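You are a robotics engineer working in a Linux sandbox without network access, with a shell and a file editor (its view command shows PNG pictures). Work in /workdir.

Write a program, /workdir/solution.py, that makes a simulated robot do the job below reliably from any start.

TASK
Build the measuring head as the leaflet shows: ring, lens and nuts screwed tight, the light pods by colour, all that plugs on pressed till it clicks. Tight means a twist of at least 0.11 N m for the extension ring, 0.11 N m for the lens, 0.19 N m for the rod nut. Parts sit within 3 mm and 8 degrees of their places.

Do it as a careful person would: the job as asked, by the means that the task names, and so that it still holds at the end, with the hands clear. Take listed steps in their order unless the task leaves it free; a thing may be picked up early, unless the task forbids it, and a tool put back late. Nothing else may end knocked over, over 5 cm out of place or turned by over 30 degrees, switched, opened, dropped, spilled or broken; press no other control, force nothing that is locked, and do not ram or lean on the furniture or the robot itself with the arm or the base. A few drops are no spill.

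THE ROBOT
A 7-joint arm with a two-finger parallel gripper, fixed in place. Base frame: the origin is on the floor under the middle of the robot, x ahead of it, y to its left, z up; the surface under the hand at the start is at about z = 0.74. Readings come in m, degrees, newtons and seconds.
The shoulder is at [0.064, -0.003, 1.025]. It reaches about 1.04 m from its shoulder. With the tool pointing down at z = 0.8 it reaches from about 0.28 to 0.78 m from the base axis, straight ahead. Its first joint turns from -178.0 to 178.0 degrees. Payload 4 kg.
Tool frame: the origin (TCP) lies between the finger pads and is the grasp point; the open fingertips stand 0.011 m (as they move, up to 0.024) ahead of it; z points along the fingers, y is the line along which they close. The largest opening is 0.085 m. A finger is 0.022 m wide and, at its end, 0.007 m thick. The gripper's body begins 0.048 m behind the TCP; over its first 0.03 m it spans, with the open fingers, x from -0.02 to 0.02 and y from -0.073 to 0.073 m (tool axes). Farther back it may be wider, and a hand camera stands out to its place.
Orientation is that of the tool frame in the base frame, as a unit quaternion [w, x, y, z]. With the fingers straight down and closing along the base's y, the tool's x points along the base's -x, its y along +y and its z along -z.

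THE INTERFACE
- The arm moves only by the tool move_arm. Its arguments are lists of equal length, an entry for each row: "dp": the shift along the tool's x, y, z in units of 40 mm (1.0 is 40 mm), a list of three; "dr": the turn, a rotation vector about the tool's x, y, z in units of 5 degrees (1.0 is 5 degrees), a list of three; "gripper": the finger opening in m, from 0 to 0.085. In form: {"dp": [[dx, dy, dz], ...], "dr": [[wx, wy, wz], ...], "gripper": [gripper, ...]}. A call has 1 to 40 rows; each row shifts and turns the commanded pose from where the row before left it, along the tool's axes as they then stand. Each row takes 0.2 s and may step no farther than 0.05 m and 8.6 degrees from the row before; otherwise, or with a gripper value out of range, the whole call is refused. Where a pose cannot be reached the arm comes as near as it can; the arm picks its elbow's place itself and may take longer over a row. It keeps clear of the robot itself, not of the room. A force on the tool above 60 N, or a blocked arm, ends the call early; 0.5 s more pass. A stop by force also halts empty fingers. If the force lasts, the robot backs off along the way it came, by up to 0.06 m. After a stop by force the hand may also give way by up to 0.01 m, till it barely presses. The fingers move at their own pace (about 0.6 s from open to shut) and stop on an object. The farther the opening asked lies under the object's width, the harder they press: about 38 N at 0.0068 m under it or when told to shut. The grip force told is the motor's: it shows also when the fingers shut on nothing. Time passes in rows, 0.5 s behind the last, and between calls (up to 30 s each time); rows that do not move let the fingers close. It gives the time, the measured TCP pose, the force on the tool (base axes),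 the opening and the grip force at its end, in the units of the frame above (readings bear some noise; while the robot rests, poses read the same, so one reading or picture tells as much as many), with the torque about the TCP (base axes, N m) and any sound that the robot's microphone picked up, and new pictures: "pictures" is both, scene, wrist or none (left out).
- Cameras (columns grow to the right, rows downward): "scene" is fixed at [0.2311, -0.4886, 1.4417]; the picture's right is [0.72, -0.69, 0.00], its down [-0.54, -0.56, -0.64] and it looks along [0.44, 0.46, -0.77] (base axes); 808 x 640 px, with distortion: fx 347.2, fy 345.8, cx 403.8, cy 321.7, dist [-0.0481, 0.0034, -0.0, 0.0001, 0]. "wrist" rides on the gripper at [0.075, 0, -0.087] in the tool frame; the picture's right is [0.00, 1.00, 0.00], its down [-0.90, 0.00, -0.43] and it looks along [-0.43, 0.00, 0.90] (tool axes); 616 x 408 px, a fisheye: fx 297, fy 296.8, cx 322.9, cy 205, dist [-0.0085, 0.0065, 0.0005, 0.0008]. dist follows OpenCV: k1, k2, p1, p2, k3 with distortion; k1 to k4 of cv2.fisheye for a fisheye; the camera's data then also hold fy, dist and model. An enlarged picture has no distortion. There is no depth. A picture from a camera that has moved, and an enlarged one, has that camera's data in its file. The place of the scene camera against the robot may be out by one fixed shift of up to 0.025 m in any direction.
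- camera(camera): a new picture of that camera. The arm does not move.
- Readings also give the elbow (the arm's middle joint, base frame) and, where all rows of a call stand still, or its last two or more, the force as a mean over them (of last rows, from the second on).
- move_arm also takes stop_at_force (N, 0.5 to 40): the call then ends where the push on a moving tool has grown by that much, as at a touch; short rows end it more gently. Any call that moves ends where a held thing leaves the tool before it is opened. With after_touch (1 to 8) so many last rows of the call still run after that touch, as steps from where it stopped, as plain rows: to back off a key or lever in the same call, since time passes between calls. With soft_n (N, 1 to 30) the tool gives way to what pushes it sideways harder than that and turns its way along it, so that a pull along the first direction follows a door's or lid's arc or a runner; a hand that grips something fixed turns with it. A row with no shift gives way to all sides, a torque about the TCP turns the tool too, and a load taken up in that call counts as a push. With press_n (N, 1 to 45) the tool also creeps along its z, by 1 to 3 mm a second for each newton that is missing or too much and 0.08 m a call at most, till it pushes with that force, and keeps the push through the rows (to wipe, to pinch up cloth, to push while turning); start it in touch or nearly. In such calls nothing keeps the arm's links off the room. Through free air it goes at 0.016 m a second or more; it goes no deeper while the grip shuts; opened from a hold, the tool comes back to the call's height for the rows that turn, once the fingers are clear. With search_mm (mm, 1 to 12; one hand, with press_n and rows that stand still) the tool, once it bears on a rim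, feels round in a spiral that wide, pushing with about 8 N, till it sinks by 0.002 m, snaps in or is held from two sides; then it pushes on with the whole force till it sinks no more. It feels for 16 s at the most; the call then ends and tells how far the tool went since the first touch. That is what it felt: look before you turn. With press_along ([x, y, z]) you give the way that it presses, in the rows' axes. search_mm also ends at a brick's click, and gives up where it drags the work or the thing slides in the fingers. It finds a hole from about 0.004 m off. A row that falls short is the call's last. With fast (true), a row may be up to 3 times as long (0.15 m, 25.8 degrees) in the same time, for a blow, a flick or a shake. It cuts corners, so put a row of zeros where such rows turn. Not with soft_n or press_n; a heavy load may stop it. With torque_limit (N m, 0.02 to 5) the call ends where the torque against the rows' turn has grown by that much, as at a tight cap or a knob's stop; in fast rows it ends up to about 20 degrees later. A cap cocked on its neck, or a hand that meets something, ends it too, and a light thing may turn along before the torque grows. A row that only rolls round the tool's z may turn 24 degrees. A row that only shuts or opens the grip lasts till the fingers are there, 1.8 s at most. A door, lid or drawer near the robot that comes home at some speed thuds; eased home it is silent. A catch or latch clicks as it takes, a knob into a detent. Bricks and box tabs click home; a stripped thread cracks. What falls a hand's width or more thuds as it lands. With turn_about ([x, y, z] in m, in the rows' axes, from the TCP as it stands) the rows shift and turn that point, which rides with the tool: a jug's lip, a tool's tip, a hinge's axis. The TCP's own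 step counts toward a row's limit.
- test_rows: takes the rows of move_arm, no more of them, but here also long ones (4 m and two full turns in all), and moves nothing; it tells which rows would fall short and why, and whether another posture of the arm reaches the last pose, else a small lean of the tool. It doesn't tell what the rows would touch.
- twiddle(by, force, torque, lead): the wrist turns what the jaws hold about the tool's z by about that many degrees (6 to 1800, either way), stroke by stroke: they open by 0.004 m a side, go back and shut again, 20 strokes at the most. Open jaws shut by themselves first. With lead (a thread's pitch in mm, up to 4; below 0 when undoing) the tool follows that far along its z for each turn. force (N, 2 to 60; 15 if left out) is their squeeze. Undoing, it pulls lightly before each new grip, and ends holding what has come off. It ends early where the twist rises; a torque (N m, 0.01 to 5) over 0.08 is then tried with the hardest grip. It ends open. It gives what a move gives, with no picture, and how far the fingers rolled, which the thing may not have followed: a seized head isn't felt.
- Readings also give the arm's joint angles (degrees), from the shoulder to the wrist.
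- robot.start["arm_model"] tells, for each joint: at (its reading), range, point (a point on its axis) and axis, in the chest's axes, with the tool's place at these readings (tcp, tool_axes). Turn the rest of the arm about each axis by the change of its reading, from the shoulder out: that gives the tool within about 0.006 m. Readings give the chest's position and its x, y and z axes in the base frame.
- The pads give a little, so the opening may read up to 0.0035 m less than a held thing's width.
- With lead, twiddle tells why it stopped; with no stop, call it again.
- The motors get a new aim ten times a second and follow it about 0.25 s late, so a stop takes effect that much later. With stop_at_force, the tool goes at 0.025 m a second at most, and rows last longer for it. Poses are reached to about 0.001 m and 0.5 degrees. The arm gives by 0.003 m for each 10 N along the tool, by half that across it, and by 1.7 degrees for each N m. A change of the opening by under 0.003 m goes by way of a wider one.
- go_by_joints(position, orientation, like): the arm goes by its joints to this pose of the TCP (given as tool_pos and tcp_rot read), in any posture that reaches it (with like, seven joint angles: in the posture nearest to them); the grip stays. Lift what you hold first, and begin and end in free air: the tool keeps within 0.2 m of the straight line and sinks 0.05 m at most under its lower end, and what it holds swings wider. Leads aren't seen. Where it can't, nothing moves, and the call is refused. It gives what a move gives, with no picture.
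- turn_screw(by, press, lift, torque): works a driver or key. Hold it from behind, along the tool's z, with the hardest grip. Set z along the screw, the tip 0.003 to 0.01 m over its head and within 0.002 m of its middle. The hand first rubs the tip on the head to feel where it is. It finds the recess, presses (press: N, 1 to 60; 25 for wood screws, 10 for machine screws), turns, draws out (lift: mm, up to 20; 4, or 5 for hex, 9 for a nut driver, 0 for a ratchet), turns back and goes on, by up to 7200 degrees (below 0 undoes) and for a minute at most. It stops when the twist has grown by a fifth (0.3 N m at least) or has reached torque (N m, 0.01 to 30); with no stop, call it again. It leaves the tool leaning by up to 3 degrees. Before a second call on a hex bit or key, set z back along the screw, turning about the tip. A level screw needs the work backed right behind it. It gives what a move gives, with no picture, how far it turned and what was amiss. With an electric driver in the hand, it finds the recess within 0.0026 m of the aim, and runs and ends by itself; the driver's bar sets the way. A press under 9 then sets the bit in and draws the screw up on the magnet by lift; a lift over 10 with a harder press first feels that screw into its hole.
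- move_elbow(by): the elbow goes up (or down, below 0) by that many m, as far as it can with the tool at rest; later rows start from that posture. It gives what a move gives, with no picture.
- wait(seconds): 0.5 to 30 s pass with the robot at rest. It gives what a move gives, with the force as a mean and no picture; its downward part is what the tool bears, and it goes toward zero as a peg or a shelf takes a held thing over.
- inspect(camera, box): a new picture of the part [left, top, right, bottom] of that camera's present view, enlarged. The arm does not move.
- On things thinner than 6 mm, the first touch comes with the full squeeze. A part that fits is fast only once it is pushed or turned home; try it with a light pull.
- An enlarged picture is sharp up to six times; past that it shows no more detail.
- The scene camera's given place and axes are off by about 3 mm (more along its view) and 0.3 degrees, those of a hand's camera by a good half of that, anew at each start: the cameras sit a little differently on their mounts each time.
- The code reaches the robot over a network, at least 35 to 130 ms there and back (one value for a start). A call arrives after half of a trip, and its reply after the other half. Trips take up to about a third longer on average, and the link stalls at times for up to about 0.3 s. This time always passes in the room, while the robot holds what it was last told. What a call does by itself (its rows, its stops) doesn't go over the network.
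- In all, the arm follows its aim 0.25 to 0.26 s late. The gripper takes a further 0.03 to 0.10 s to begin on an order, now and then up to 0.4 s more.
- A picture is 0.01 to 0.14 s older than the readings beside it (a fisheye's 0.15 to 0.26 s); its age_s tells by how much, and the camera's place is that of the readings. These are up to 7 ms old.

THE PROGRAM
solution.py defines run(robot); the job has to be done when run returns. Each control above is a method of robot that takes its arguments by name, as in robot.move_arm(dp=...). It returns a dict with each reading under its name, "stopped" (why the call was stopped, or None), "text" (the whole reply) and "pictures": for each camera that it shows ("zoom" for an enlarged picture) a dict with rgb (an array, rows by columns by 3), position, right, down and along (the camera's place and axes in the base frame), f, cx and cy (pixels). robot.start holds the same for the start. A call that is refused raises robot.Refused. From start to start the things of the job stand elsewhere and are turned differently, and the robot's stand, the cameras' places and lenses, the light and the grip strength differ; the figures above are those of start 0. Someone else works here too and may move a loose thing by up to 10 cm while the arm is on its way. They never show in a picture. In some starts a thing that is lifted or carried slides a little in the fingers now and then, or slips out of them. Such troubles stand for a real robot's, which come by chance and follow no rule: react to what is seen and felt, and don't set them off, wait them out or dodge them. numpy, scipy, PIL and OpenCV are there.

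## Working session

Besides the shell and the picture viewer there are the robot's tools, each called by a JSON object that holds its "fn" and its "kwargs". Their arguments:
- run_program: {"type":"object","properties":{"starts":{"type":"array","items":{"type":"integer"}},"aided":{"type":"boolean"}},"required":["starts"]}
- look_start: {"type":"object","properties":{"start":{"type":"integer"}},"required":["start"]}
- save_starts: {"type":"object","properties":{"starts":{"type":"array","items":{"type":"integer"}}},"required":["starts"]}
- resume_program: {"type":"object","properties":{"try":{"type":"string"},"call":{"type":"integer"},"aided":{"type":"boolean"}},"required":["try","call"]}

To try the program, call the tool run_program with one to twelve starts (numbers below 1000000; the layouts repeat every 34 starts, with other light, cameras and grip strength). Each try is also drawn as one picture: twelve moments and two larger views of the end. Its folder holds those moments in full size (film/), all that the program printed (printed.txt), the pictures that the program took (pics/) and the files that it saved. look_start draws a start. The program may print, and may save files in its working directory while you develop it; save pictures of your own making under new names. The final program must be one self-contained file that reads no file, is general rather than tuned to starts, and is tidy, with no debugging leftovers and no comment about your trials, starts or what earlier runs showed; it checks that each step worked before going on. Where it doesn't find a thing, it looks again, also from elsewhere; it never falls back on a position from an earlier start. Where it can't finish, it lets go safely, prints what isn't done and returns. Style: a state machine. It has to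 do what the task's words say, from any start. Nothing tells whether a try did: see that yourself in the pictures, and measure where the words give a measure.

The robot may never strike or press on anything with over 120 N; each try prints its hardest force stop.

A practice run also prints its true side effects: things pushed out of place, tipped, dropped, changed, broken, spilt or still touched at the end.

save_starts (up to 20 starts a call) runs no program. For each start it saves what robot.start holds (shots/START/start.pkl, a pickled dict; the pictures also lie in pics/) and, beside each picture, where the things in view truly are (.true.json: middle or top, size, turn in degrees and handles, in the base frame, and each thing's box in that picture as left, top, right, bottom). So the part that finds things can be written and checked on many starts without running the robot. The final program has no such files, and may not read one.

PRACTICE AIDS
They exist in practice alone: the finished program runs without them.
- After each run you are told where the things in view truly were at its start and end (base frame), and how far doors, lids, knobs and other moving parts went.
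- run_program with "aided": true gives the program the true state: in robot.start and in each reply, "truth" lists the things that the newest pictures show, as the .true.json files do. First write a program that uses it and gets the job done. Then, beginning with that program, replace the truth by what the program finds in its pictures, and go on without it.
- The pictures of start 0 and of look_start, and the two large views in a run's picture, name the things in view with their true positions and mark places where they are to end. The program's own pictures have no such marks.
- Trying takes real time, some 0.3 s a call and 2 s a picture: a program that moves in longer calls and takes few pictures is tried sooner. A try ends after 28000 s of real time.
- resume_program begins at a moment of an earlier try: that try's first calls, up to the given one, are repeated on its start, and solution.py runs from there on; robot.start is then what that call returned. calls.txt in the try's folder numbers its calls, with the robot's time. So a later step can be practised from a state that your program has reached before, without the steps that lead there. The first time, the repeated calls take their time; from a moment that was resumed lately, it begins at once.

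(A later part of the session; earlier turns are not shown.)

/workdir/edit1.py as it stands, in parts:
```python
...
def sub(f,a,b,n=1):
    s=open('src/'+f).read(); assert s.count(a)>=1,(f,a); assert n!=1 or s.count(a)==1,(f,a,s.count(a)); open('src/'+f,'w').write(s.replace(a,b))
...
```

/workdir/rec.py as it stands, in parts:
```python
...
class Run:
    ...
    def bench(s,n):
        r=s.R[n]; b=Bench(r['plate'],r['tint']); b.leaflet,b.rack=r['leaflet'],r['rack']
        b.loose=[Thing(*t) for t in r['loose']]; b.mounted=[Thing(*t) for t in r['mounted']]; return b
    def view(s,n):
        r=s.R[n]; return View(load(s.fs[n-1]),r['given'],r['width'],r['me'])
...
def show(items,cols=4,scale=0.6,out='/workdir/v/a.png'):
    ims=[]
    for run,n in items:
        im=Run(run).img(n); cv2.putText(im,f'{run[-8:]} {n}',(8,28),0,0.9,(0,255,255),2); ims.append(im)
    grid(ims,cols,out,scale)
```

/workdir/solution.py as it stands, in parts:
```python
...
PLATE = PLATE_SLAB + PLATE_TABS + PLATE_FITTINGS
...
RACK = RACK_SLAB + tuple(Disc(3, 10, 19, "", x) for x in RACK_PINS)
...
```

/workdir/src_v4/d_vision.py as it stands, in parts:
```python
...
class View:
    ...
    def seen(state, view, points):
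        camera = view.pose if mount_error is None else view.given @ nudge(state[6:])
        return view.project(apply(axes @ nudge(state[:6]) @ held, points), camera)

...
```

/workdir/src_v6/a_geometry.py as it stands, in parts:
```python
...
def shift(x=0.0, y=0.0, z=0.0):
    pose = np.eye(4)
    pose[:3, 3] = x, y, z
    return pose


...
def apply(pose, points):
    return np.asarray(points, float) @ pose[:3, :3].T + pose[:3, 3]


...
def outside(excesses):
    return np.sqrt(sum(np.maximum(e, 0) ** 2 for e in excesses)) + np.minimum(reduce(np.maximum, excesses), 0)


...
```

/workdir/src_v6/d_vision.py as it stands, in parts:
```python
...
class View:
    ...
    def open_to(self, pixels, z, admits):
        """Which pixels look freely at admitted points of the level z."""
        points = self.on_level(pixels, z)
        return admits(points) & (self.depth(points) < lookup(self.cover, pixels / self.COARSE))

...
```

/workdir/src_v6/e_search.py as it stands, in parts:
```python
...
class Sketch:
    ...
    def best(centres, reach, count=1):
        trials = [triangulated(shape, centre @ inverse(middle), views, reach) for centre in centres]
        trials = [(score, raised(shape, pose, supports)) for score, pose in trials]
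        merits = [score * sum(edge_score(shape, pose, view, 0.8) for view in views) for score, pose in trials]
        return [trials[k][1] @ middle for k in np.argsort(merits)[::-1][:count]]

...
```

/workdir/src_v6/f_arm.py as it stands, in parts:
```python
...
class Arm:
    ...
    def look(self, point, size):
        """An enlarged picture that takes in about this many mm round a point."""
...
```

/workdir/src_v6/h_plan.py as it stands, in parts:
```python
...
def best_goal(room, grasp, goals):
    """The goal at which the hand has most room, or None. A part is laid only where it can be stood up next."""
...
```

```bash
cd /workdir && cat fz.sh; cat mock.py | head -150; cat devlog.py
```

```text
# sh fz.sh seed K starts...
seed=$1; k=$2; shift; shift
for s in "$@"; do echo $s $seed $(timeout 400 python fuzz.py $s $seed $k 2>&1 | tail -4) $(tail -n1 /tmp/fuzz/${s}_$seed/log.txt | cut -c1-60); done
# kinematic smoke test of the state machine (vision stubbed)
import sys,pickle,os,numpy as np
os.makedirs('/tmp/mock',exist_ok=True); sys.path.insert(0,'/workdir'); os.chdir('/tmp/mock')
import solution as S
from solution import *
s=int(sys.argv[1]); PL=pickle.load(open('/workdir/plates.pkl','rb')); FX=pickle.load(open('/workdir/fix.pkl','rb'))
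start=pickle.load(open(f'/workdir/shots/{s%34}/start.pkl','rb'))
class R:
    class Refused(Exception): pass
    def __init__(r):
        r.start=start; r.pose=Arm(r).pose; r.t=0; r.w=85; r.sq=0
    def reply(r,**k):
        x,y,z,w=Rotation.from_matrix(r.pose[:3,:3]).as_quat()
        return {'stopped':None,'time':r.t,'tool_pos':r.pose[:3,3]/1000,'tcp_rot':[w,x,y,z],'width':r.w/1000,'gripper_force':r.sq,'joint angles':[0,10,0,80,0,80,polar(r.pose)[3]],'contact_force':[0,0,0],**k}
    def move_arm(r,dp,dr,gripper,**o):
        import json; json.dumps([dp,dr,gripper,o]); J=S._J[0]; k={}
        assert len(dp)<=40
        for p,q in zip(dp,dr):
            assert np.linalg.norm(p)*40<=50 and np.linalg.norm(q)*5<=8.6
            r.pose=r.pose@nudge([*np.array(p)*40,*np.array(q)*5]); r.t+=max(0.2,np.linalg.norm(p)*40/25 if 'stop_at_force' in o else 0)
        r.t+=0.6; g=gripper[-1]*1000
        r.w,r.sq=(J.task.width,37) if g==0 and isinstance(J.task,Grasp) else (g,0)
        if o.get('press_n',0)>2 and J.bench.held:
            r.pose[2,3]=(J.goal@inverse(J.task.held))[2,3]
            if o['press_n']>12 and (J.task.thing.kind!='camera'): k['heard']='snap'
        if o.get('press_n',0)>24 and not J.bench.held: k['heard']='snap'
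        if 'torque_limit' in o: k['stopped']='torque grew'
        return r.reply(**k)
    def twiddle(r,**o):
        import json; json.dumps(o); r.w+=13; r.sq=0; r.t+=100; return r.reply(stopped='the twist rose to the torque')
    def inspect(r,camera,box):
        c=r.pose@MOUNT; return r.reply(pictures={'zoom':dict(rgb=np.full((60,60,3),99,np.uint8),f=60.,cx=30,cy=30,position=c[:3,3]/1000,right=c[:3,0],down=c[:3,1],along=c[:3,2])})
S.table_tint=lambda v:PL[s][1]; S.find_plate=lambda v:(1,PL[s][0]); S.find_leaflet=lambda v,p:(1,FX[s][0])
S.calibrate=lambda p,*a:(p,1); S.measure_resting=lambda t,v:(t.pose,1); S.measure_held=lambda sh,h,v,w:(h,1); S.measure_seated=lambda p,s,v:(s,1)
S.pod_steps=lambda b,v:[(n+' pod',b@shift(x,y,10)) for n,(x,y) in zip(POD_COLOURS,POD_PINS)]
def search(b,v):
    if not b.loose and not b.mounted: b.rack=FX[s][1]; b.loose=[Thing(*t) for t in pickle.load(open(f'/workdir/b{s}.pkl','rb'))]
Bench.search=search; Bench.refresh=lambda b,v:b.prepare(v)
if len(sys.argv)>2: S._POP[0]=int(sys.argv[2])
S.run(R())


# ================= DEV LOGGING (not part of the final program)
import time as _time, traceback as _tb
np.set_printoptions(suppress=True,precision=2,linewidth=220)
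_L=open('log.txt','w'); _J=[None]; _N={'calls':0,'pics':0,'t':0.0,'truth':[]}
def log(*a): print('%5.0f c%-4d'%(_N['t'],_N['calls']),*a,file=_L,flush=True)
_NAMES={'camera':'camera','extension ring':'ring','lens':'lens','filter':'filter','line laser':'laser','light driver':'driver','spacer tube':'tube','rod nut':'nut','light pod':'pod','light bridge':'bridge'}
def _true(kind,point):
    c=[t for t in _N['truth'] if _NAMES.get(t['name'])==kind.split()[-1]]
    if not c: return ''
    t=min(c,key=lambda t:np.linalg.norm(np.array(t['centre'])*1000-point))
    return 'TRUE-EST %s tilt %s yaw %s'%(np.round(np.array(t['centre'])*1000-point,1),t['tilt'],t['yaw'])
_POP=[-1]; _DROP=[0.0]; _RNG=np.random.default_rng(); _DONE=set(); _REC=[]
import pickle as _pk
def _inject(f,k):
    j=_J[0]
    if j.bench and j.bench.held and 'press_n' not in k and k['gripper'][0]==0 and len(j.bench.mounted) not in _DONE:
        for i,p in enumerate(k['dp']):
            dt=max(0.2,np.linalg.norm(p)*40/25 if 'stop_at_force' in k else 0)
            near=gap(j.arm.pose@shift(*40*np.sum(k['dp'][:i+1],0)),j.steps[0][1])
            if _RNG.random()<dt*_DROP[0]*(12 if 12<near<110 else 1) and (i>1 or j.arm.pose[2,3]-j.task.tool[2,3]>12):
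                _DONE.add(len(j.bench.mounted)); n=min(i+2,len(k['dp'])); w=min(0.085,(j.arm.width+9)/1000)
                f(**{**k,'dp':k['dp'][:n],'dr':k['dr'][:n],'gripper':[0.0]*i+[w]*(n-i)}); _N['calls']+=1
                r=dict(f(dp=[[0,0,0]],dr=[[0,0,0]],gripper=[0.0])); r['stopped']='INJECTED DROP'
                log('DROP',j.task.thing.kind,'at',(inverse(j.bench.plate)@shift(*np.array(r['tool_pos'])*1000))[:3,3].round())
                return r
    return f(**k)
def _truths(kind):
    b=_J[0].bench
    return [(np.round(apply(inverse(b.plate),np.array(t['centre'])*1000)).tolist(),t['tilt']) for t in _N['truth'] if _NAMES.get(t['name'])==kind.split()[-1]]
_look=Arm.look
def _look2(self,point,size):
    v=_look(self,point,size); j=_J[0]; b=j.bench
    if b: _REC.append(dict(pic=_N['pics'],call=_N['calls'],state=_N.get('state'),given=v.given,width=self.width,me=self.mount_error.copy(),point=point,sought=j.sought,truth=_N['truth'],plate=b.plate,tint=b.tint,leaflet=b.leaflet,rack=b.rack,
        loose=[(t.kind,t.pose) for t in b.loose],mounted=[(t.kind,t.pose) for t in b.mounted],held=(b.held.kind,j.task.held,j.task.width) if b.held else None,goal=j.goal,kind=j.task.thing.kind if j.task else None))
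    if b and _N.get('state')=='search': log('    truth pic%d'%_N['pics'],j.sought,_truths(j.sought))
    return v
Arm.look=_look2
class _Spy:
    def __init__(s,r): s._r=r; s.start=r.start; s.Refused=r.Refused
    def __getattr__(s,n):
        f=getattr(s._r,n)
        def g(**k):
            try: r=_inject(f,k) if n=='move_arm' and _DROP[0] else f(**k)
            except s.Refused as e: log('REFUSED',n,e); raise
            _N['calls']+=1; _N['t']=r.get('time',_N['t'])
            if r.get('truth'): _N['truth']=r['truth']
            if n=='inspect': _N['pics']+=1; return r
            o={a:b for a,b in k.items() if a not in('dp','dr','gripper','press_along','stop_at_force')}
            extra={a:b for a,b in r.items() if a not in ('text','time','tool_pos','tcp_rot','contact_force','wrist_torque','width','gripper_force','joint angles','elbow','chest position','chest axes','truth','pictures','arm_model',"joints allow a turn about the tool's z of",'stops so far','mean force') and b is not None}
            if o or extra or _N.get('state')=='tighten':
                j=_J[0]; d=''
                if j and j.goal is not None and j.task is not None:
                    d='off %s'%np.round(np.array(r['tool_pos'])*1000-(j.goal@inverse(j.task.held))[:3,3],1)
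                log('   ',n,o,d,'F',r.get('mean force',r['contact_force']),'w %.1f'%(1000*r['width']),r['gripper_force'],extra or '',*(['T',r.get('wrist_torque'),'j7',r['joint angles'][6]] if _N.get('state')=='tighten' else []))
            return r
        return g
def _wrap(name,show):
    f=globals()[name]
    def g(*a,**k):
        r=f(*a,**k)
        if _N.get('state')!='examine': log('   ',name,'pic%d'%_N['pics'],show(r,*a))
        return r
    globals()[name]=g
_wrap('calibrate',lambda r,p,v,pv,o,m:(r[0][:3,3],round(yaw_of(r[0]),2),round(r[1],2),m))
_wrap('find_plate',lambda r,v:round(r[0],2)); _wrap('find_leaflet',lambda r,*a:round(r[0],2))
_wrap("measure_resting",lambda r,t,v,*o:'%s moved %s share %.2f %s'%(t.kind,(r[0]-t.pose)[:2,3],r[1],_true(t.kind,apply(r[0],middle_of(t.part.shape)))))
_wrap('measure_held',lambda r,s,h,v,w:'change %s turn %s share %.2f %s'%(apply(r[0],middle_of(s))-apply(h,middle_of(s)),rotation_vector(r[0]@inverse(h)),r[1],_true(_J[0].task.thing.kind,apply(v.tool@r[0],middle_of(s)))))
_wrap('measure_seated',lambda r,p,s,v:'off %s share %.2f %s'%((inverse(s)@r[0])[:3,3],r[1],_true(_J[0].task.thing.kind,apply(s,middle_of(p.shape)))))
_wrap('pod_steps',lambda r,b,v:[(k,(inverse(b)@p)[:2,3].round()) for k,p in r])
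def _method(cls,name,after):
    f=getattr(cls,name)
    def g(self,*a,**k):
        before=list(getattr(self,'loose',[])); r=f(self,*a,**k); after(self,before,*a); return r
    setattr(cls,name,g)
def _diff(b,before,*a):
    new=[t for t in b.loose if t not in before]; gone=[t for t in before if t not in b.loose]
    if new or gone: log('    pic%d'%_N['pics'],'new',[(t.kind,(inverse(b.plate)@t.pose)[:3,3].round().tolist(),round(lean_of(t.pose)),round(t.score,2)) for t in new],'gone',[(t.kind,round(t.score,2)) for t in gone],'missing',b.missing())
_method(Bench,'search',_diff)
def _ident(b,before,kind,point,views):
    new=[t for t in b.loose if t not in before]
    log('    identify pic%d'%_N['pics'],kind,'lead',apply(inverse(b.plate),point).round(),[(apply(inverse(b.plate),t.middle).round().tolist(),round(lean_of(t.pose)),_true(kind,t.middle)) for t in new] or ('REFUTED',_truths(kind)))
_method(Bench,'identify',_ident)
_f=Bench.forget
def _forget(b,t):
    if t.score<0.22: log('    FORGET pic%d'%_N['pics'],t.kind,round(t.score,2))
    _f(b,t)
Bench.forget=_forget
def _state(name):
    f=getattr(Job,name)
    def g(self):
        t=self.task; d=''; _N['state']=name
        if name in('search','examine'): d=self.sought
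        if name=='reseat': d='%s roll%.0f tilt%.0f'%(t.thing.kind,polar(t.tool)[3],tilt_of(t.tool))
        if name=='check' and len(self.bench.mounted)==_POP[0]: _POP[0]=-1; self.arm.popped=True; log('FAKE POP')
        if name in("grasp","shove"): d='%s %s r%.0f az%.0f z%.0f roll%.0f tilt%.0f'%(t.thing.kind,getattr(t,'purpose','drag'),*polar(t.tool)[[1,0,2,3]],tilt_of(t.tool))
        if name in('insert','set_down'): d='%s roll%.0f tilt%.0f j%s'%(t.thing.kind,polar(self.arm.pose)[3],tilt_of(self.arm.pose),np.round(self.arm.joints).astype(int).tolist())
        if name not in('choose','approach','carry','screw','check') or self.effort>1: log(name.upper(),d,'e%d'%self.effort)
        try: return f(self)
        except Stopped as e: log('  STOPPED in',name,e,self.arm.pose[:3,3],self.arm.joints); raise
        except Exception: log('  EXCEPTION in',name,_tb.format_exc()); print('EXCEPTION in',name); raise
    g.__name__=name; setattr(Job,name,g)
for _n in 'survey take_stock choose search examine approach grasp draw_off shove carry set_down drop_off insert screw tighten check push reseat read_rings recover give_up finish'.split(): _state(_n)
def run(robot):
    t=_time.time(); _J[0]=Job(_Spy(robot))
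    try: _J[0].run()
    except Exception: log(_tb.format_exc()); print('CRASH')
    _pk.dump(_REC,open('record.pkl','wb'))
    log('END real %.0f s cpu %.0f pics %d'%(_time.time()-t,_time.process_time(),_N['pics']))
```

```bash
cd /workdir && cat src/a_geometry.py src/b_parts.py src/c_hand.py
```

```text
"""Builds the measuring head of the leaflet.

Lengths are in mm and angles in degrees. A pose is a 4x4 matrix. A part's own frame has its origin in the middle of
its underside, with z up. All measuring is done with the hand camera, by fitting the known shapes to enlarged pictures.
"""
from dataclasses import dataclass, replace
from functools import lru_cache, reduce
from itertools import product

import cv2
import numpy as np
from scipy.optimize import least_squares, linear_sum_assignment
from scipy.spatial import cKDTree
from scipy.spatial.transform import Rotation

TABLE = 740.0


# ---------------------------------------------------------------- poses

def shift(x=0.0, y=0.0, z=0.0):
    pose = np.eye(4)
    pose[:3, 3] = x, y, z
    return pose


def turn(x=0.0, y=0.0, z=0.0):
    """The turn by this rotation vector."""
    pose = np.eye(4)
    pose[:3, :3] = Rotation.from_rotvec([x, y, z], degrees=True).as_matrix()
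    return pose


def nudge(step):
    return shift(*step[:3]) @ turn(*step[3:])


def inverse(pose):
    return np.linalg.inv(pose)


def apply(pose, points):
    return np.asarray(points, float) @ pose[:3, :3].T + pose[:3, 3]


def rotation_vector(pose):
    return Rotation.from_matrix(pose[:3, :3]).as_rotvec(degrees=True)


def wrap(angle, period=360.0):
    return (angle + period / 2) % period - period / 2


def yaw_of(pose):
    return np.degrees(np.arctan2(pose[1, 0], pose[0, 0]))


def lean_of(pose):
    """The angle between a pose's z axis and the upward direction."""
    return np.degrees(np.arccos(np.clip(pose[2, 2], -1, 1)))


def standing(x, y, z, yaw=0.0):
    return shift(x, y, z) @ turn(z=yaw)


def gap(one, other):
    """The level distance between two poses."""
    return float(np.hypot(*(one[:2, 3] - other[:2, 3])))


def heading(angle):
    return np.array([np.cos(np.radians(angle)), np.sin(np.radians(angle)), 0.0])


# ---------------------------------------------------------------- shapes

@dataclass(frozen=True)
class Disc:
    """An upright cylinder. One without height is a round mark on a face."""
    r: float
    z0: float
    z1: float
    colour: str = ""
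    x: float = 0.0
    y: float = 0.0

    def corners(self):
        return Block(2 * self.r, 2 * self.r, self.z0, self.z1, x=self.x, y=self.y).corners()

    def edges(self, eye, count):
        """Points on the rims and on the outline as seen from the eye, and the direction of the edge at each."""
        a = (np.arange(count) + 0.5) * 2 * np.pi / count
        ring = np.stack([self.x + self.r * np.cos(a), self.y + self.r * np.sin(a), 0 * a], 1)
        along = np.stack([-np.sin(a), np.cos(a), 0 * a], 1)
        points, ways = [ring + [0, 0, self.z1]], [along]
        if self.z1 > self.z0:
            points.append(ring + [0, 0, self.z0])
            ways.append(along)
            away = np.hypot(eye[0] - self.x, eye[1] - self.y)
            rows = int(count * min(0.5, (self.z1 - self.z0) / (6 * self.r + 20)))
            for side in (-1, 1):
                b = np.arctan2(eye[1] - self.y, eye[0] - self.x) + side * np.arccos(min(1.0, self.r / away))
                z = self.z0 + (self.z1 - self.z0) * (np.arange(rows) + 0.5) / max(rows, 1)
                points.append(np.stack([0 * z + self.x + self.r * np.cos(b), 0 * z + self.y + self.r * np.sin(b), z], 1))
                ways.append(np.tile([0.0, 0.0, 1.0], (rows, 1)))
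        return np.vstack(points), np.vstack(ways)

    def span(self, start, way, inset):
        """Where the lines start + t * way enter and leave the solid."""
        p, d = start[..., :2] - [self.x, self.y], way[..., :2]
        a, b = (d * d).sum(-1) + 1e-12, (p * d).sum(-1)
        square = b * b - a * ((p * p).sum(-1) - (self.r - inset) ** 2)
        root = np.sqrt(np.maximum(square, 0))
        low, high = slab(start[..., 2], way[..., 2], self.z0 + inset, self.z1 - inset)
        return np.maximum(low, (-b - root) / a), np.where(square > 0, np.minimum(high, (root - b) / a), -np.inf)

    def distance(self, points):
        """How far the points lie outside the solid; below 0 inside."""
        return outside([np.hypot(points[..., 0] - self.x, points[..., 1] - self.y) - self.r,
                        np.maximum(self.z0 - points[..., 2], points[..., 2] - self.z1)])

    def skin(self, pitch):
        a = np.linspace(0, 2 * np.pi, int(2 * np.pi * self.r / pitch) + 4, endpoint=False)
        return np.array([[self.x + self.r * np.cos(b), self.y + self.r * np.sin(b), z]
                         for z in np.linspace(self.z0, self.z1, int((self.z1 - self.z0) / pitch) + 2) for b in a]
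                        + [[self.x, self.y, self.z1]])


@dataclass(frozen=True)
class Block:
    """A box. One without height is a rectangular mark on a face."""
    length: float
    width: float
    z0: float
    z1: float
    colour: str = ""
    x: float = 0.0
    y: float = 0.0

    def corners(self):
        return np.array([[self.x + i * self.length / 2, self.y + j * self.width / 2, z]
                         for z in (self.z1, self.z0) for i, j in ((-1, -1), (1, -1), (1, 1), (-1, 1))])

    def edges(self, eye, count):
        corners = self.corners()
        pairs = [(k, (k + 1) % 4) for k in range(4)]
        if self.z1 > self.z0:
            pairs += [(4 + k, 4 + (k + 1) % 4) for k in range(4)] + [(k, k + 4) for k in range(4)]
        points, ways = [], []
        for i, j in pairs:
            line = corners[j] - corners[i]
            size = np.linalg.norm(line)
            rows = int(count * min(0.5, size / 80))
            points.append(corners[i] + line * (0.06 + 0.88 * (np.arange(rows)[:, None] + 0.5) / max(rows, 1)))
            ways.append(np.tile(line / size, (rows, 1)))
        return np.vstack(points), np.vstack(ways)

    def span(self, start, way, inset):
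        limits = ((self.x - self.length / 2, self.x + self.length / 2),
                  (self.y - self.width / 2, self.y + self.width / 2), (self.z0, self.z1))
        spans = [slab(start[..., k], way[..., k], a + inset, b - inset) for k, (a, b) in enumerate(limits)]
        return reduce(np.maximum, [s[0] for s in spans]), reduce(np.minimum, [s[1] for s in spans])

    def distance(self, points):
        return outside([np.abs(points[..., 0] - self.x) - self.length / 2, np.abs(points[..., 1] - self.y) - self.width / 2,
                        np.maximum(self.z0 - points[..., 2], points[..., 2] - self.z1)])

    def skin(self, pitch):
        axes = [np.linspace(a, b, int((b - a) / pitch) + 2) for a, b in zip(self.corners()[4], self.corners()[2])]
        grid = np.stack(np.meshgrid(*axes, indexing="ij"), -1)
        outer = np.ones(grid.shape[:3], bool)
        outer[1:-1, 1:-1, 1:-1] = False
        return grid[outer]


def outside(excesses):
    return np.sqrt(sum(np.maximum(e, 0) ** 2 for e in excesses)) + np.minimum(reduce(np.maximum, excesses), 0)


def slab(start, way, low, high):
    way = np.where(np.abs(way) < 1e-12, 1e-12, way)
    a, b = (low - start) / way, (high - start) / way
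    return np.minimum(a, b), np.maximum(a, b)


def solids(shape):
    return [s for s in shape if s.z1 > s.z0]


@lru_cache(maxsize=500)
def bounds(shape, grow=0.0):
    """The box round a shape."""
    corners = np.vstack([solid.corners() for solid in shape])
    low, high = corners.min(0) - grow, corners.max(0) + grow
    return Block(*(high - low)[:2], low[2], high[2], "", *(high + low)[:2] / 2)


def middle_of(shape):
    return bounds(shape).corners().mean(0)


def radius_of(shape):
    box = bounds(shape)
    return max(box.length, box.width, box.z1 - box.z0) / 2


@lru_cache(maxsize=100)
def skin_of(shape, pitch=4.0):
    """Points all over a shape."""
    return np.vstack([solid.skin(pitch) for solid in solids(shape)])


@lru_cache(maxsize=500)
def corners_of(shape):
    return np.vstack([solid.corners() for solid in shape])


def lowest(shape, pose):
    return apply(pose, corners_of(shape))[:, 2].min()


def highest(shape, pose):
    return apply(pose, corners_of(shape))[:, 2].max()


def over(top, pose, points):
    """How far the points lie outside the outline of a flat top; below 0 inside."""
    return replace(top, z0=-np.inf, z1=np.inf).distance(apply(inverse(pose), points))


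def hidden(points, eye, shape, inset=0.3):
    """Which of the points the shape hides from the eye."""
    result = np.zeros(len(points), bool)
    for solid in solids(shape):
        if solid.z1 - solid.z0 > 2 * inset:
            enter, leave = solid.span(points, eye - points, inset)
            result |= (enter < leave) & (leave > 0) & (enter < 1)
    return result


# ---------------------------------------------------------------- the things of the job

PLATE_TOP, BRIDGE_SEAT, BRIDGE_TOP = 12.0, 82.0, 92.0
RODS = ((-82.0, 8.0), (82.0, 8.0))
LASER_PINS = ((-52.0, -46.0), (52.0, -46.0))
POD_PINS = ((-33.0, -17.0), (33.0, -17.0), (33.0, 17.0), (-33.0, 17.0))
RACK_PINS = (-69.0, -23.0, 23.0, 69.0)
POD_COLOURS = {"white": "grey", "blue": "blue", "green": "green", "red": "red"}

# The base plate is bolted to the bench. Its frame lies under the camera's header, x along the rods, y to the back.
BENCH = Block(1200, 690, -40, 0, y=107)
WALL = 440.0
PLATE_SLAB = (Block(216, 112, 0, PLATE_TOP, "grey", y=-12),)
PLATE_TABS = tuple(piece for x in (-120, 120) for piece in (Block(24, 20, 0, 4, x=x, y=-12), Disc(4, 4, 7, "", x, -12)))
PLATE_FITTINGS = (Block(15.66, 15.66, PLATE_TOP, 16.9, "black"), Block(25.66, 6.7, PLATE_TOP, 16.9, "black", y=-46),
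                  *(Disc(3.4, PLATE_TOP, 20, "gold", x, y) for x, y in LASER_PINS),
                  *(Disc(3.8, PLATE_TOP, 98.6, "", x, y) for x, y in RODS))
PLATE = PLATE_SLAB + PLATE_TABS + PLATE_FITTINGS
RACK_SLAB = (Block(183, 44, 0, 10, "grey"),)
RACK = RACK_SLAB + tuple(Disc(3, 10, 19, "", x) for x in RACK_PINS)
# The leaflet's frame lies on its lower edge; leant back, its y runs up the sheet.
LEAFLET = Block(421, 297, -3, 0, y=148.5)
LEAFLET_LEAN = turn(x=61.4)
LEAFLET_STAND = Block(421, 220, 0, 0, y=110)

UPRIGHT, ON_SIDE, ON_END, UPSIDE_DOWN = np.eye(4), turn(x=90), turn(y=90), turn(x=180)


@dataclass(frozen=True)
class Part:
    """A kind of part: how it looks, how it is held and how it is joined."""
    shape: tuple
    key: str  # the colour by which it is spotted
    body: object  # the piece that the pads close on
    floor: float  # the fingertips stay this high above its foot
    joint: str  # plug, screw or slide
    entry: float  # this high above its seat it is just free
    period: int = 0  # the turn after which it fits again; 0 for a round part
    count: int = 1
    twist: float = 0.0  # N m that count as tight
    lead: float = 0.0


def pod(colour):
    return Part((Disc(8.9, 0, 8, colour), Disc(8.9, 8, 14.2, colour), Disc(6.5, 15.5, 15.5, "grey"),
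                 Disc(5.5, 15.5, 15.5, "grey"), Disc(3.5, 0, 0)), colour, Disc(8.85, 0, 14), 3.0, "plug", 7.0)


PARTS = {
    "camera": Part((Block(35.8, 35.8, 0, 24, "blue"), Disc(15.7, 24, 30, "grey"), Disc(13.4, 30, 30, "blue"),
                    Block(17, 17, 0, 0)), "blue", Block(36, 36, 0, 24), 5.0, "plug", 7.0, period=90),
    "ring": Part((Disc(12.6, 0, 4, "gold"), Disc(15.7, 4, 16, "gold"), Disc(13.4, 16, 16), Disc(10, 0, 0)),
                 "gold", Disc(15.7, 4, 16), 6.5, "screw", 4.0, twist=0.11, lead=1.0),
    "lens": Part((Disc(12.6, 0, 4.5), Disc(15.9, 4.5, 16.8, "black"), Disc(15.9, 16.8, 18.1),
                  Disc(15.9, 18.1, 30.4, "black"), Disc(12.9, 30.4, 35.4, "black"), Disc(10.5, 37, 37)),
                 "black", Disc(15.8, 4.5, 30), 11.0, "screw", 4.0, twist=0.11, lead=1.0),
    "filter": Part((Disc(15.65, 0, 11, "grey"), Disc(13.15, 11, 11, "purple"), Disc(13.15, 0, 0, "purple")),
                   "purple", Disc(15.65, 0, 11), 2.5, "plug", 6.5),
    "driver": Part((Block(43.8, 19.8, 0, 12, "green"), *(Block(1.7, 15.8, 12, 18, x=5 * k) for k in range(-3, 4)),
                    Block(27, 8, 0, 0)), "green", Block(44, 20, 0, 12), 3.0, "plug", 7.0, period=180),
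    "laser": Part((Disc(6.9, 0, 16, "black"), Disc(6.9, 16, 25, "gold"), Disc(6.9, 25, 31, "black"),
                   Disc(6.7, 31, 41, "gold"), Disc(6.9, 10.5, 10.5, "black"), Disc(2.5, 41.6, 41.6)),
                  "gold", Disc(7, 0, 41), 18.0, "plug", 10.0, count=2),
    "tube": Part((Disc(7.75, 0, 70, "grey"), Disc(4.9, 70, 70), Disc(4.9, 0, 0)),
                 "grey", Disc(8, 0, 70), 46.0, "slide", 88.0, count=2),
    "bridge": Part((Block(191.8, 57.6, 0, 10, "black"), Disc(19, 10, 10), Disc(19, 0, 0),
                    *(Disc(4.65, z, z, "", x, y) for x, y in RODS for z in (0, 10)),
                    *(Block(40, 8, 10, 10, "gold", x, -23) for x in (-72, 72)),
                    *(Disc(r, 10, 10, "", x, y) for r in (11.6, 6.8) for x, y in POD_PINS),
                    *(Disc(2.9, 10, 16, "", x, y) for x, y in POD_PINS)),
                   "black", Block(192, 58, 0, 10), 1.8, "slide", 18.0, period=360),
    "nut": Part((Disc(8, 0, 3, "red"), Disc(12.75, 3, 14.5, "red"), Disc(4.4, 14.5, 14.5), Disc(4.4, 0, 0)),
                "red", Disc(12.75, 3, 14.5), 3.5, "screw", 8.0, count=2, twist=0.19, lead=1.15),
    **{name + " pod": pod(colour) for name, colour in POD_COLOURS.items()},
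}

# The steps of the leaflet up to the pods, whose seats are read off the bridge: part and seat in the plate's frame.
STEPS = (("camera", shift(z=PLATE_TOP)), ("ring", shift(z=38)), ("lens", shift(z=50)), ("filter", shift(z=81)),
         ("driver", shift(0, -46, PLATE_TOP)), *(("laser", shift(x, y, PLATE_TOP)) for x, y in LASER_PINS),
         *(("tube", shift(x, y, PLATE_TOP)) for x, y in RODS), ("bridge", shift(z=BRIDGE_SEAT)),
         *(("nut", shift(x, y, BRIDGE_TOP)) for x, y in RODS))


@dataclass(eq=False)
class Thing:
    kind: str
    pose: np.ndarray
    score: float = 1.0
    examined: bool = False  # whether it has been measured from several sides

    @property
    def part(self):
        return PARTS[self.kind]

    @property
    def middle(self):
        return apply(self.pose, middle_of(self.part.shape))

    @property
    def lying(self):
        return 45 < lean_of(self.pose) < 135

    @property
    def has_yaw(self):
        return bool(self.part.period) or self.lying


def resting(shape, rest, yaw, point):
    """The pose in which a shape, laid as rest says, has its middle over a point and its underside on its level."""
    pose = turn(z=yaw) @ rest
    middle, corners = apply(pose, middle_of(shape)), apply(pose, bounds(shape).corners())
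    return shift(point[0] - middle[0], point[1] - middle[1], point[2] - corners[:, 2].min()) @ pose


def rests_of(part):
    """The ways in which a part can rest, each with the turn after which it looks the same."""
    rests = [(UPRIGHT, part.period), (UPSIDE_DOWN, part.period)]
    if part.period < 360:
        rests.append((ON_SIDE, 360))
    if part.period == 180:
        rests.append((ON_END, 360))
    return rests


# ---------------------------------------------------------------- the hand and its reach

WIDEST = 85.0
DOWN = turn(x=180)
MOUNT = shift(75, 0, -88) @ turn(y=-25.5) @ turn(z=90)
SHOULDER = np.array([60.0, 0.0, 1025.0])
UPPER_ARM, FOREARM, WRIST = 420.0, 314.0, np.array([0.0, 0.0, -309.5])
NEAREST, FARTHEST = 255.0, 714.0


def fingertip(opening):
    """How far the fingertips stand ahead of the TCP."""
    return np.sqrt(57.5 ** 2 - (opening / 2 - 5.5) ** 2) - 33


@lru_cache(maxsize=200)
def hand_shape(opening):
    """Boxes that enclose the hand, in the tool frame: the two pads first, the hand camera's housing last."""
    tip, inner = fingertip(opening), opening / 2
    elbow = 66 + max(0.0, inner - 20) / 2
    finger = ((22, inner, inner + 8, tip - 38, tip), (15, inner, inner + 15, tip - 42, tip - 5),
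              (30, inner + 2, inner + 35, tip - 60, tip - 38), (36, 0, inner + 18, -85, tip - 50),
              (28, inner + 15, (inner + 35 + elbow) / 2, -70, tip - 50), (28, 20, elbow, -97, tip - 72))
    return (*(Block(depth, far - near, z0, z1, y=side * (near + far) / 2)
              for depth, near, far, z0, z1 in finger for side in (-1, 1)),
            Block(40, 86, -100, -51), Block(78, 78, -170, -100), Block(96, 96, -360, -170),
            Block(24, 36, -123, -84, x=-44), Block(50, 92, -172, -133, x=57), Block(70, 36, -128, -84, x=68))


def pad_shape(opening):
    """The two pads as the hand camera sees them: each a facing on a backing, whose rounded end looks shorter."""
    tip = fingertip(opening) + 0.25
    return tuple(Block(21.9, far - near, tip - 37.3, tip - short, y=side * (opening + near + far) / 2)
                 for near, far, short in ((0, 1.6, 0), (1.6, 6.65, 3.4)) for side in (-1, 1))


def azimuth(point):
    return np.degrees(np.arctan2(point[1] - SHOULDER[1], point[0] - SHOULDER[0]))


def radius(point):
    return float(np.hypot(*(point[:2] - SHOULDER[:2])))


def tilt_of(tool):
    return 180 - lean_of(tool)


def polar(tool):
    """A tool's pose as azimuth, radius, height, roll against the azimuth, and tilt about two level axes."""
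    axis = np.cross([0, 0, -1], tool[:3, 2])
    tilt = axis / (np.linalg.norm(axis) + 1e-12) * tilt_of(tool)
    angle = azimuth(tool[:3, 3])
    roll = wrap(yaw_of(turn(*-tilt) @ tool) - angle)
    return np.array([angle, radius(tool[:3, 3]), tool[2, 3], roll, *apply(turn(z=-angle), tilt)[:2]])


def from_polar(angle, away, z, roll=0.0, sideways=0.0, inward=0.0):
    return shift(*SHOULDER[:2], z) @ turn(z=angle) @ shift(away) @ turn(sideways, inward) @ turn(z=roll) @ DOWN


def within_reach(tool):
    """The tool's pose, drawn in or pushed out on its level as far as the arm's length needs."""
    wrist = apply(tool, WRIST)
    near, far = (np.sqrt(max(0.0, span ** 2 - (wrist[2] - SHOULDER[2]) ** 2)) for span in (NEAREST, FARTHEST))
    return shift(*heading(azimuth(wrist)) * (np.clip(radius(wrist), near, far) - radius(wrist))) @ tool


def reachable(tool):
    """Whether the arm, with its elbow up, takes this pose well inside the stops of its joints."""
    line = apply(tool, WRIST) - SHOULDER
    span = np.linalg.norm(line)
    if not NEAREST <= span <= FARTHEST:
        return False
    along, across = line / span, heading(azimuth(line + SHOULDER) + 90)
    rise = np.arccos((UPPER_ARM ** 2 + span ** 2 - FOREARM ** 2) / (2 * UPPER_ARM * span))
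    forearm = (line - UPPER_ARM * (np.cos(rise) * along + np.sin(rise) * np.cross(along, across))) / FOREARM
    hinge = np.cross(forearm, tool[:3, 2])
    bend = np.degrees(np.arctan2(np.linalg.norm(hinge), forearm @ tool[:3, 2]))
    hinge /= np.linalg.norm(hinge) + 1e-9
    return 15 < bend < 110 and hinge @ across > 0 and hinge @ tool[:3, 1] < 0.8 and abs(polar(tool)[3]) < 146
```

```bash
cd /workdir && awk 'length>120 {print FILENAME": "FNR": "$0}' src/[d-i]*.py
```

```text
src/d_vision.py: 178:     profile = cv2.remap(smoothed(view, 1.1), grid[..., 0], grid[..., 1], cv2.INTER_LINEAR, borderMode=cv2.BORDER_REPLICATE)
src/e_search.py: 151:         trials = [best_by_colour(slab_shape, resting(slab_shape, UPRIGHT, yaw, point), view, 40) for yaw in range(0, 180, 10)]
src/e_search.py: 232:     """For each way of resting, the pose on a flat top that edges alone bear out best: for a part of the top's colour."""
src/e_search.py: 242:             scores = (edge_scores(view, slopes, moves @ pose, points, ways) * view.shows(place(moves @ pose, points))).mean(1)
src/e_search.py: 273:     """The likely poses of a part that lies anyhow near a point, each with the share of its edges that the views show."""
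src/f_arm.py: 118:         """Rolls slowly with the hardest grip, backwards if the torque is below 0. Tells whether the twist rose to it."""
src/g_bench.py: 18:         known = [(PLATE, self.plate), (RACK, self.rack)] + [(t.part.shape, t.pose) for t in self.mounted if t not in without]
src/g_bench.py: 54:         supports = [(top, pose) for top, pose in self.supports()[-1 if kind == "bridge" else 0:] if top.colour != part.key]
src/g_bench.py: 57:             return np.any([view.open_to(pixels, pose[2, 3] + top.z1 + 3, lambda points: over(top, pose, points) < margin)
src/g_bench.py: 110:             sunk = -min(top.distance(apply(inverse(at) @ pose, skin_of(part.shape))).min() for top, at in self.supports())
src/g_bench.py: 145:         fittings += [(Disc(8, 9, 16, "", x, y), t.pose) for t in self.mounted if t.kind == "bridge" for x, y in POD_PINS]
src/g_bench.py: 153:             if wanted and thing.score > least and not self.is_refuted(thing.kind, thing.middle) and self.has_room(thing):
src/h_plan.py: 27:         points = np.vstack([apply(bench.leaflet, leaflet_skin())] + [apply(pose, skin_of(shape)) for shape, pose in known])
src/h_plan.py: 40:         return all(lowest(shape, tool @ held) > TABLE + 56 + margin and self.clearance(shape, tool @ held, margin) >= margin
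src/h_plan.py: 66:         if (not reachable(tool) or not reachable(shift(z=lift) @ tool) or lowest(shape[4:], tool) < TABLE + 6 - 3 * self.slack
src/h_plan.py: 125:                      for a in np.linspace(-half, half, int(half / 2) + 4) for b in np.linspace(-0.48, 0.48, 12)])[:, ::2]
src/h_plan.py: 137:     merit = np.log(share + 1e-9) - 0.02 * np.abs(centre @ level) - 0.004 * np.abs(centre - tips)[:, 0] - 0.001 * tips[:, 1]
src/h_plan.py: 180:             floors = tuple((tuple(np.round(u, 3)), f) for u, f in ((turned[2, :3:2], min(part.floor, 2.5)), (up, floor)))
src/h_plan.py: 209:             if np.isfinite(cost) and (grasp.purpose != "lay" or aside_grasp(room, Thing(grasp.thing.kind, goal), ["stand"])):
src/h_plan.py: 295:     return [thing for thing in bench.loose if thing is not but and min(distance(thing, pose) for pose in poses) < margin]
src/h_plan.py: 313:     return [shift(*behind - heading(angle) * (PLAY + (7 if side % 180 else 11)) + [0, 0, 11 * abs(np.sin(np.radians(tilt)))])
src/h_plan.py: 319:     """The straight ways to where a thing could be taken: each with its cost, angle, poses and loose things in the way."""
src/h_plan.py: 329:             if fixed.clearance(shape, poses[-1], 10) < least or not bench.admits(apply(poses[-1], corners_of(shape))).all():
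src/i_job.py: 34:     """A part's pose in the tool frame, as before or after a slide between the pads, and the share of its edges found."""
src/i_job.py: 167:         """Measures how the part lies in the fingers. Tells how far it has slid and turned; endless if it is not seen."""
src/i_job.py: 194:             goal = best_goal(room, replace(task, purpose=purpose), kept + goals_for(part, purpose, self.steps[0][1], spots))
src/i_job.py: 209:             self.views += [arm.look(from_polar(angle, away, TABLE)[:3, 3], size) for away, size in ((400, 440), (740, 520))]
src/i_job.py: 245:             self.suspects, self.arm.popped = [thing for thing in self.bench.mounted if thing.part.joint == "plug"], False
src/i_job.py: 273:             grid = apply(bench.plate, [[x, y, 0] for x in range(-480, 481, 240) for y in (-130, 70, 270) if x or y < 200])
src/i_job.py: 310:         if np.greater(apart(shift(z=self.arm.pose[2, 3] - self.task.tool[2, 3]) @ self.task.tool, self.arm.pose), (8, 6)).any():
```

```bash
cd /workdir && cp solution.py /tmp/before.py && python - <<'E'
from edit1 import sub
def brk(f,line,at,indent):
    assert line.count(at)>=1,(line,at)
    i=line.index(at); sub(f,line,line[:i].rstrip()+"\n"+" "*indent+line[i:])
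import re
def L(f,start):
    c=[l for l in open('src/'+f).read().split('\n') if start in l and len(l)>120]; assert len(c)==1,(f,start,c); return c[0]
def B(f,key,at,opener):
    line=L(f,key); ind=line.index(opener)+len(opener) if isinstance(opener,str) else opener
    brk(f,line,at,ind)
B('a_geometry.py','points.append(np.stack([0 * z','0 * z + self.y','np.stack([')
B('a_geometry.py','return outside([np.abs','np.abs(points[..., 1]','outside([')
B('d_vision.py','profile = cv2.remap','borderMode','cv2.remap(')
B('e_search.py','trials = [best_by_colour','for yaw in','trials = [')
sub('e_search.py','"""For each way of resting, the pose on a flat top that edges alone bear out best: for a part of the top\'s colour."""','"""For a part of a flat top\'s own colour: for each way of resting, the pose that edges alone bear out best."""')
B('e_search.py','scores = (edge_scores','* view.shows','scores = (')
sub('e_search.py','"""The likely poses of a part that lies anyhow near a point, each with the share of its edges that the views show."""','"""The likely poses of a part that lies anyhow near a point, each with the share of its edges in the views."""')
sub('f_arm.py','Tells whether the twist rose to it."""','Tells whether it was reached."""')
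B('g_bench.py','known = [(PLATE','for t in self.mounted',"(RACK, self.rack)] + [")
B('g_bench.py','supports = [(top','if top.colour','supports = [')
B('g_bench.py','return np.any([view.open_to','lambda points','view.open_to(')
B('g_bench.py','sunk = -min','for top, at','-min(')
B('g_bench.py','fittings += [','for t in self.mounted','fittings += [')
B('h_plan.py','points = np.vstack([apply(bench.leaflet','+ [apply(pose','np.vstack(')
B('h_plan.py','return all(lowest','and self.clearance','return all(')
B('h_plan.py','for a in np.linspace(-half','for b in',21)
B('h_plan.py','floors = tuple(','for u, f','floors = tuple(')
B('h_plan.py','return [thing for thing in bench.loose if thing is not but','if thing is not','return [')
B('h_plan.py','return [shift(*behind','+ [0, 0, 11','return [shift(')
sub('h_plan.py','"""The straight ways to where a thing could be taken: each with its cost, angle, poses and loose things in the way."""','"""The straight ways to where a thing could be taken, each with its cost, angle, poses and what is in the way."""')
sub('i_job.py','"""A part\'s pose in the tool frame, as before or after a slide between the pads, and the share of its edges found."""','"""A part\'s pose in the tool frame, where it may have slid between the pads, and the share of its edges found."""')
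sub('i_job.py','"""Measures how the part lies in the fingers. Tells how far it has slid and turned; endless if it is not seen."""','"""Measures how the part lies in the fingers. Tells how far it has slid and turned; endless if unseen."""')
B('i_job.py','goal = best_goal(room','kept + goals_for','best_goal(')
B('i_job.py','self.views += [arm.look(from_polar','for away, size','self.views += [')
B('i_job.py','grid = apply(bench.plate','if x or y','bench.plate, [')
E
grep -n -A2 "if wanted and thing.score > least" src/g_bench.py; sed -n 66,72p src/h_plan.py; grep -n -A2 "merit = np.log\|if np.isfinite(cost) and\|if fixed.clearance(shape, poses" src/h_plan.py
```

```text
158:            if wanted and thing.score > least and not self.is_refuted(thing.kind, thing.middle) and self.has_room(thing):
159-                self.loose.append(thing)
160-                for view in views:
        """How awkward a pose is for the hand, which comes down to it from this high. Infinite if it cannot."""
        shape = hand_shape(round(opening))
        if (not reachable(tool) or not reachable(shift(z=lift) @ tool) or lowest(shape[4:], tool) < TABLE + 6 - 3 * self.slack
                or self.clearance(shape, tool, 2) < 1.8 - self.slack):
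            return np.inf
        return abs(polar(tool)[3]) / 60 - self.clearance(shape, shift(z=6) @ tool, 9)

140:    merit = np.log(share + 1e-9) - 0.02 * np.abs(centre @ level) - 0.004 * np.abs(centre - tips)[:, 0] - 0.001 * tips[:, 1]
141-    best, places = merit.argmax(), {}
142-    for off in (side * size for size in OFF_CENTRE for side in (-1, 1)):
--
213:            if np.isfinite(cost) and (grasp.purpose != "lay" or aside_grasp(room, Thing(grasp.thing.kind, goal), ["stand"])):
214-                return goal
215-    return None
--
231:            if np.isfinite(cost) and key not in placeable:
232-                placeable[key] = goals is None or best_goal(room, grasp, goals) is not None
233:            if np.isfinite(cost) and placeable[key]:
234-                return grasp
235-    return None
--
335:            if fixed.clearance(shape, poses[-1], 10) < least or not bench.admits(apply(poses[-1], corners_of(shape))).all():
336-                break
337-            if len(poses) > 3 and any_grasp(fixed, replace(thing, pose=poses[-3] @ settling)):
```

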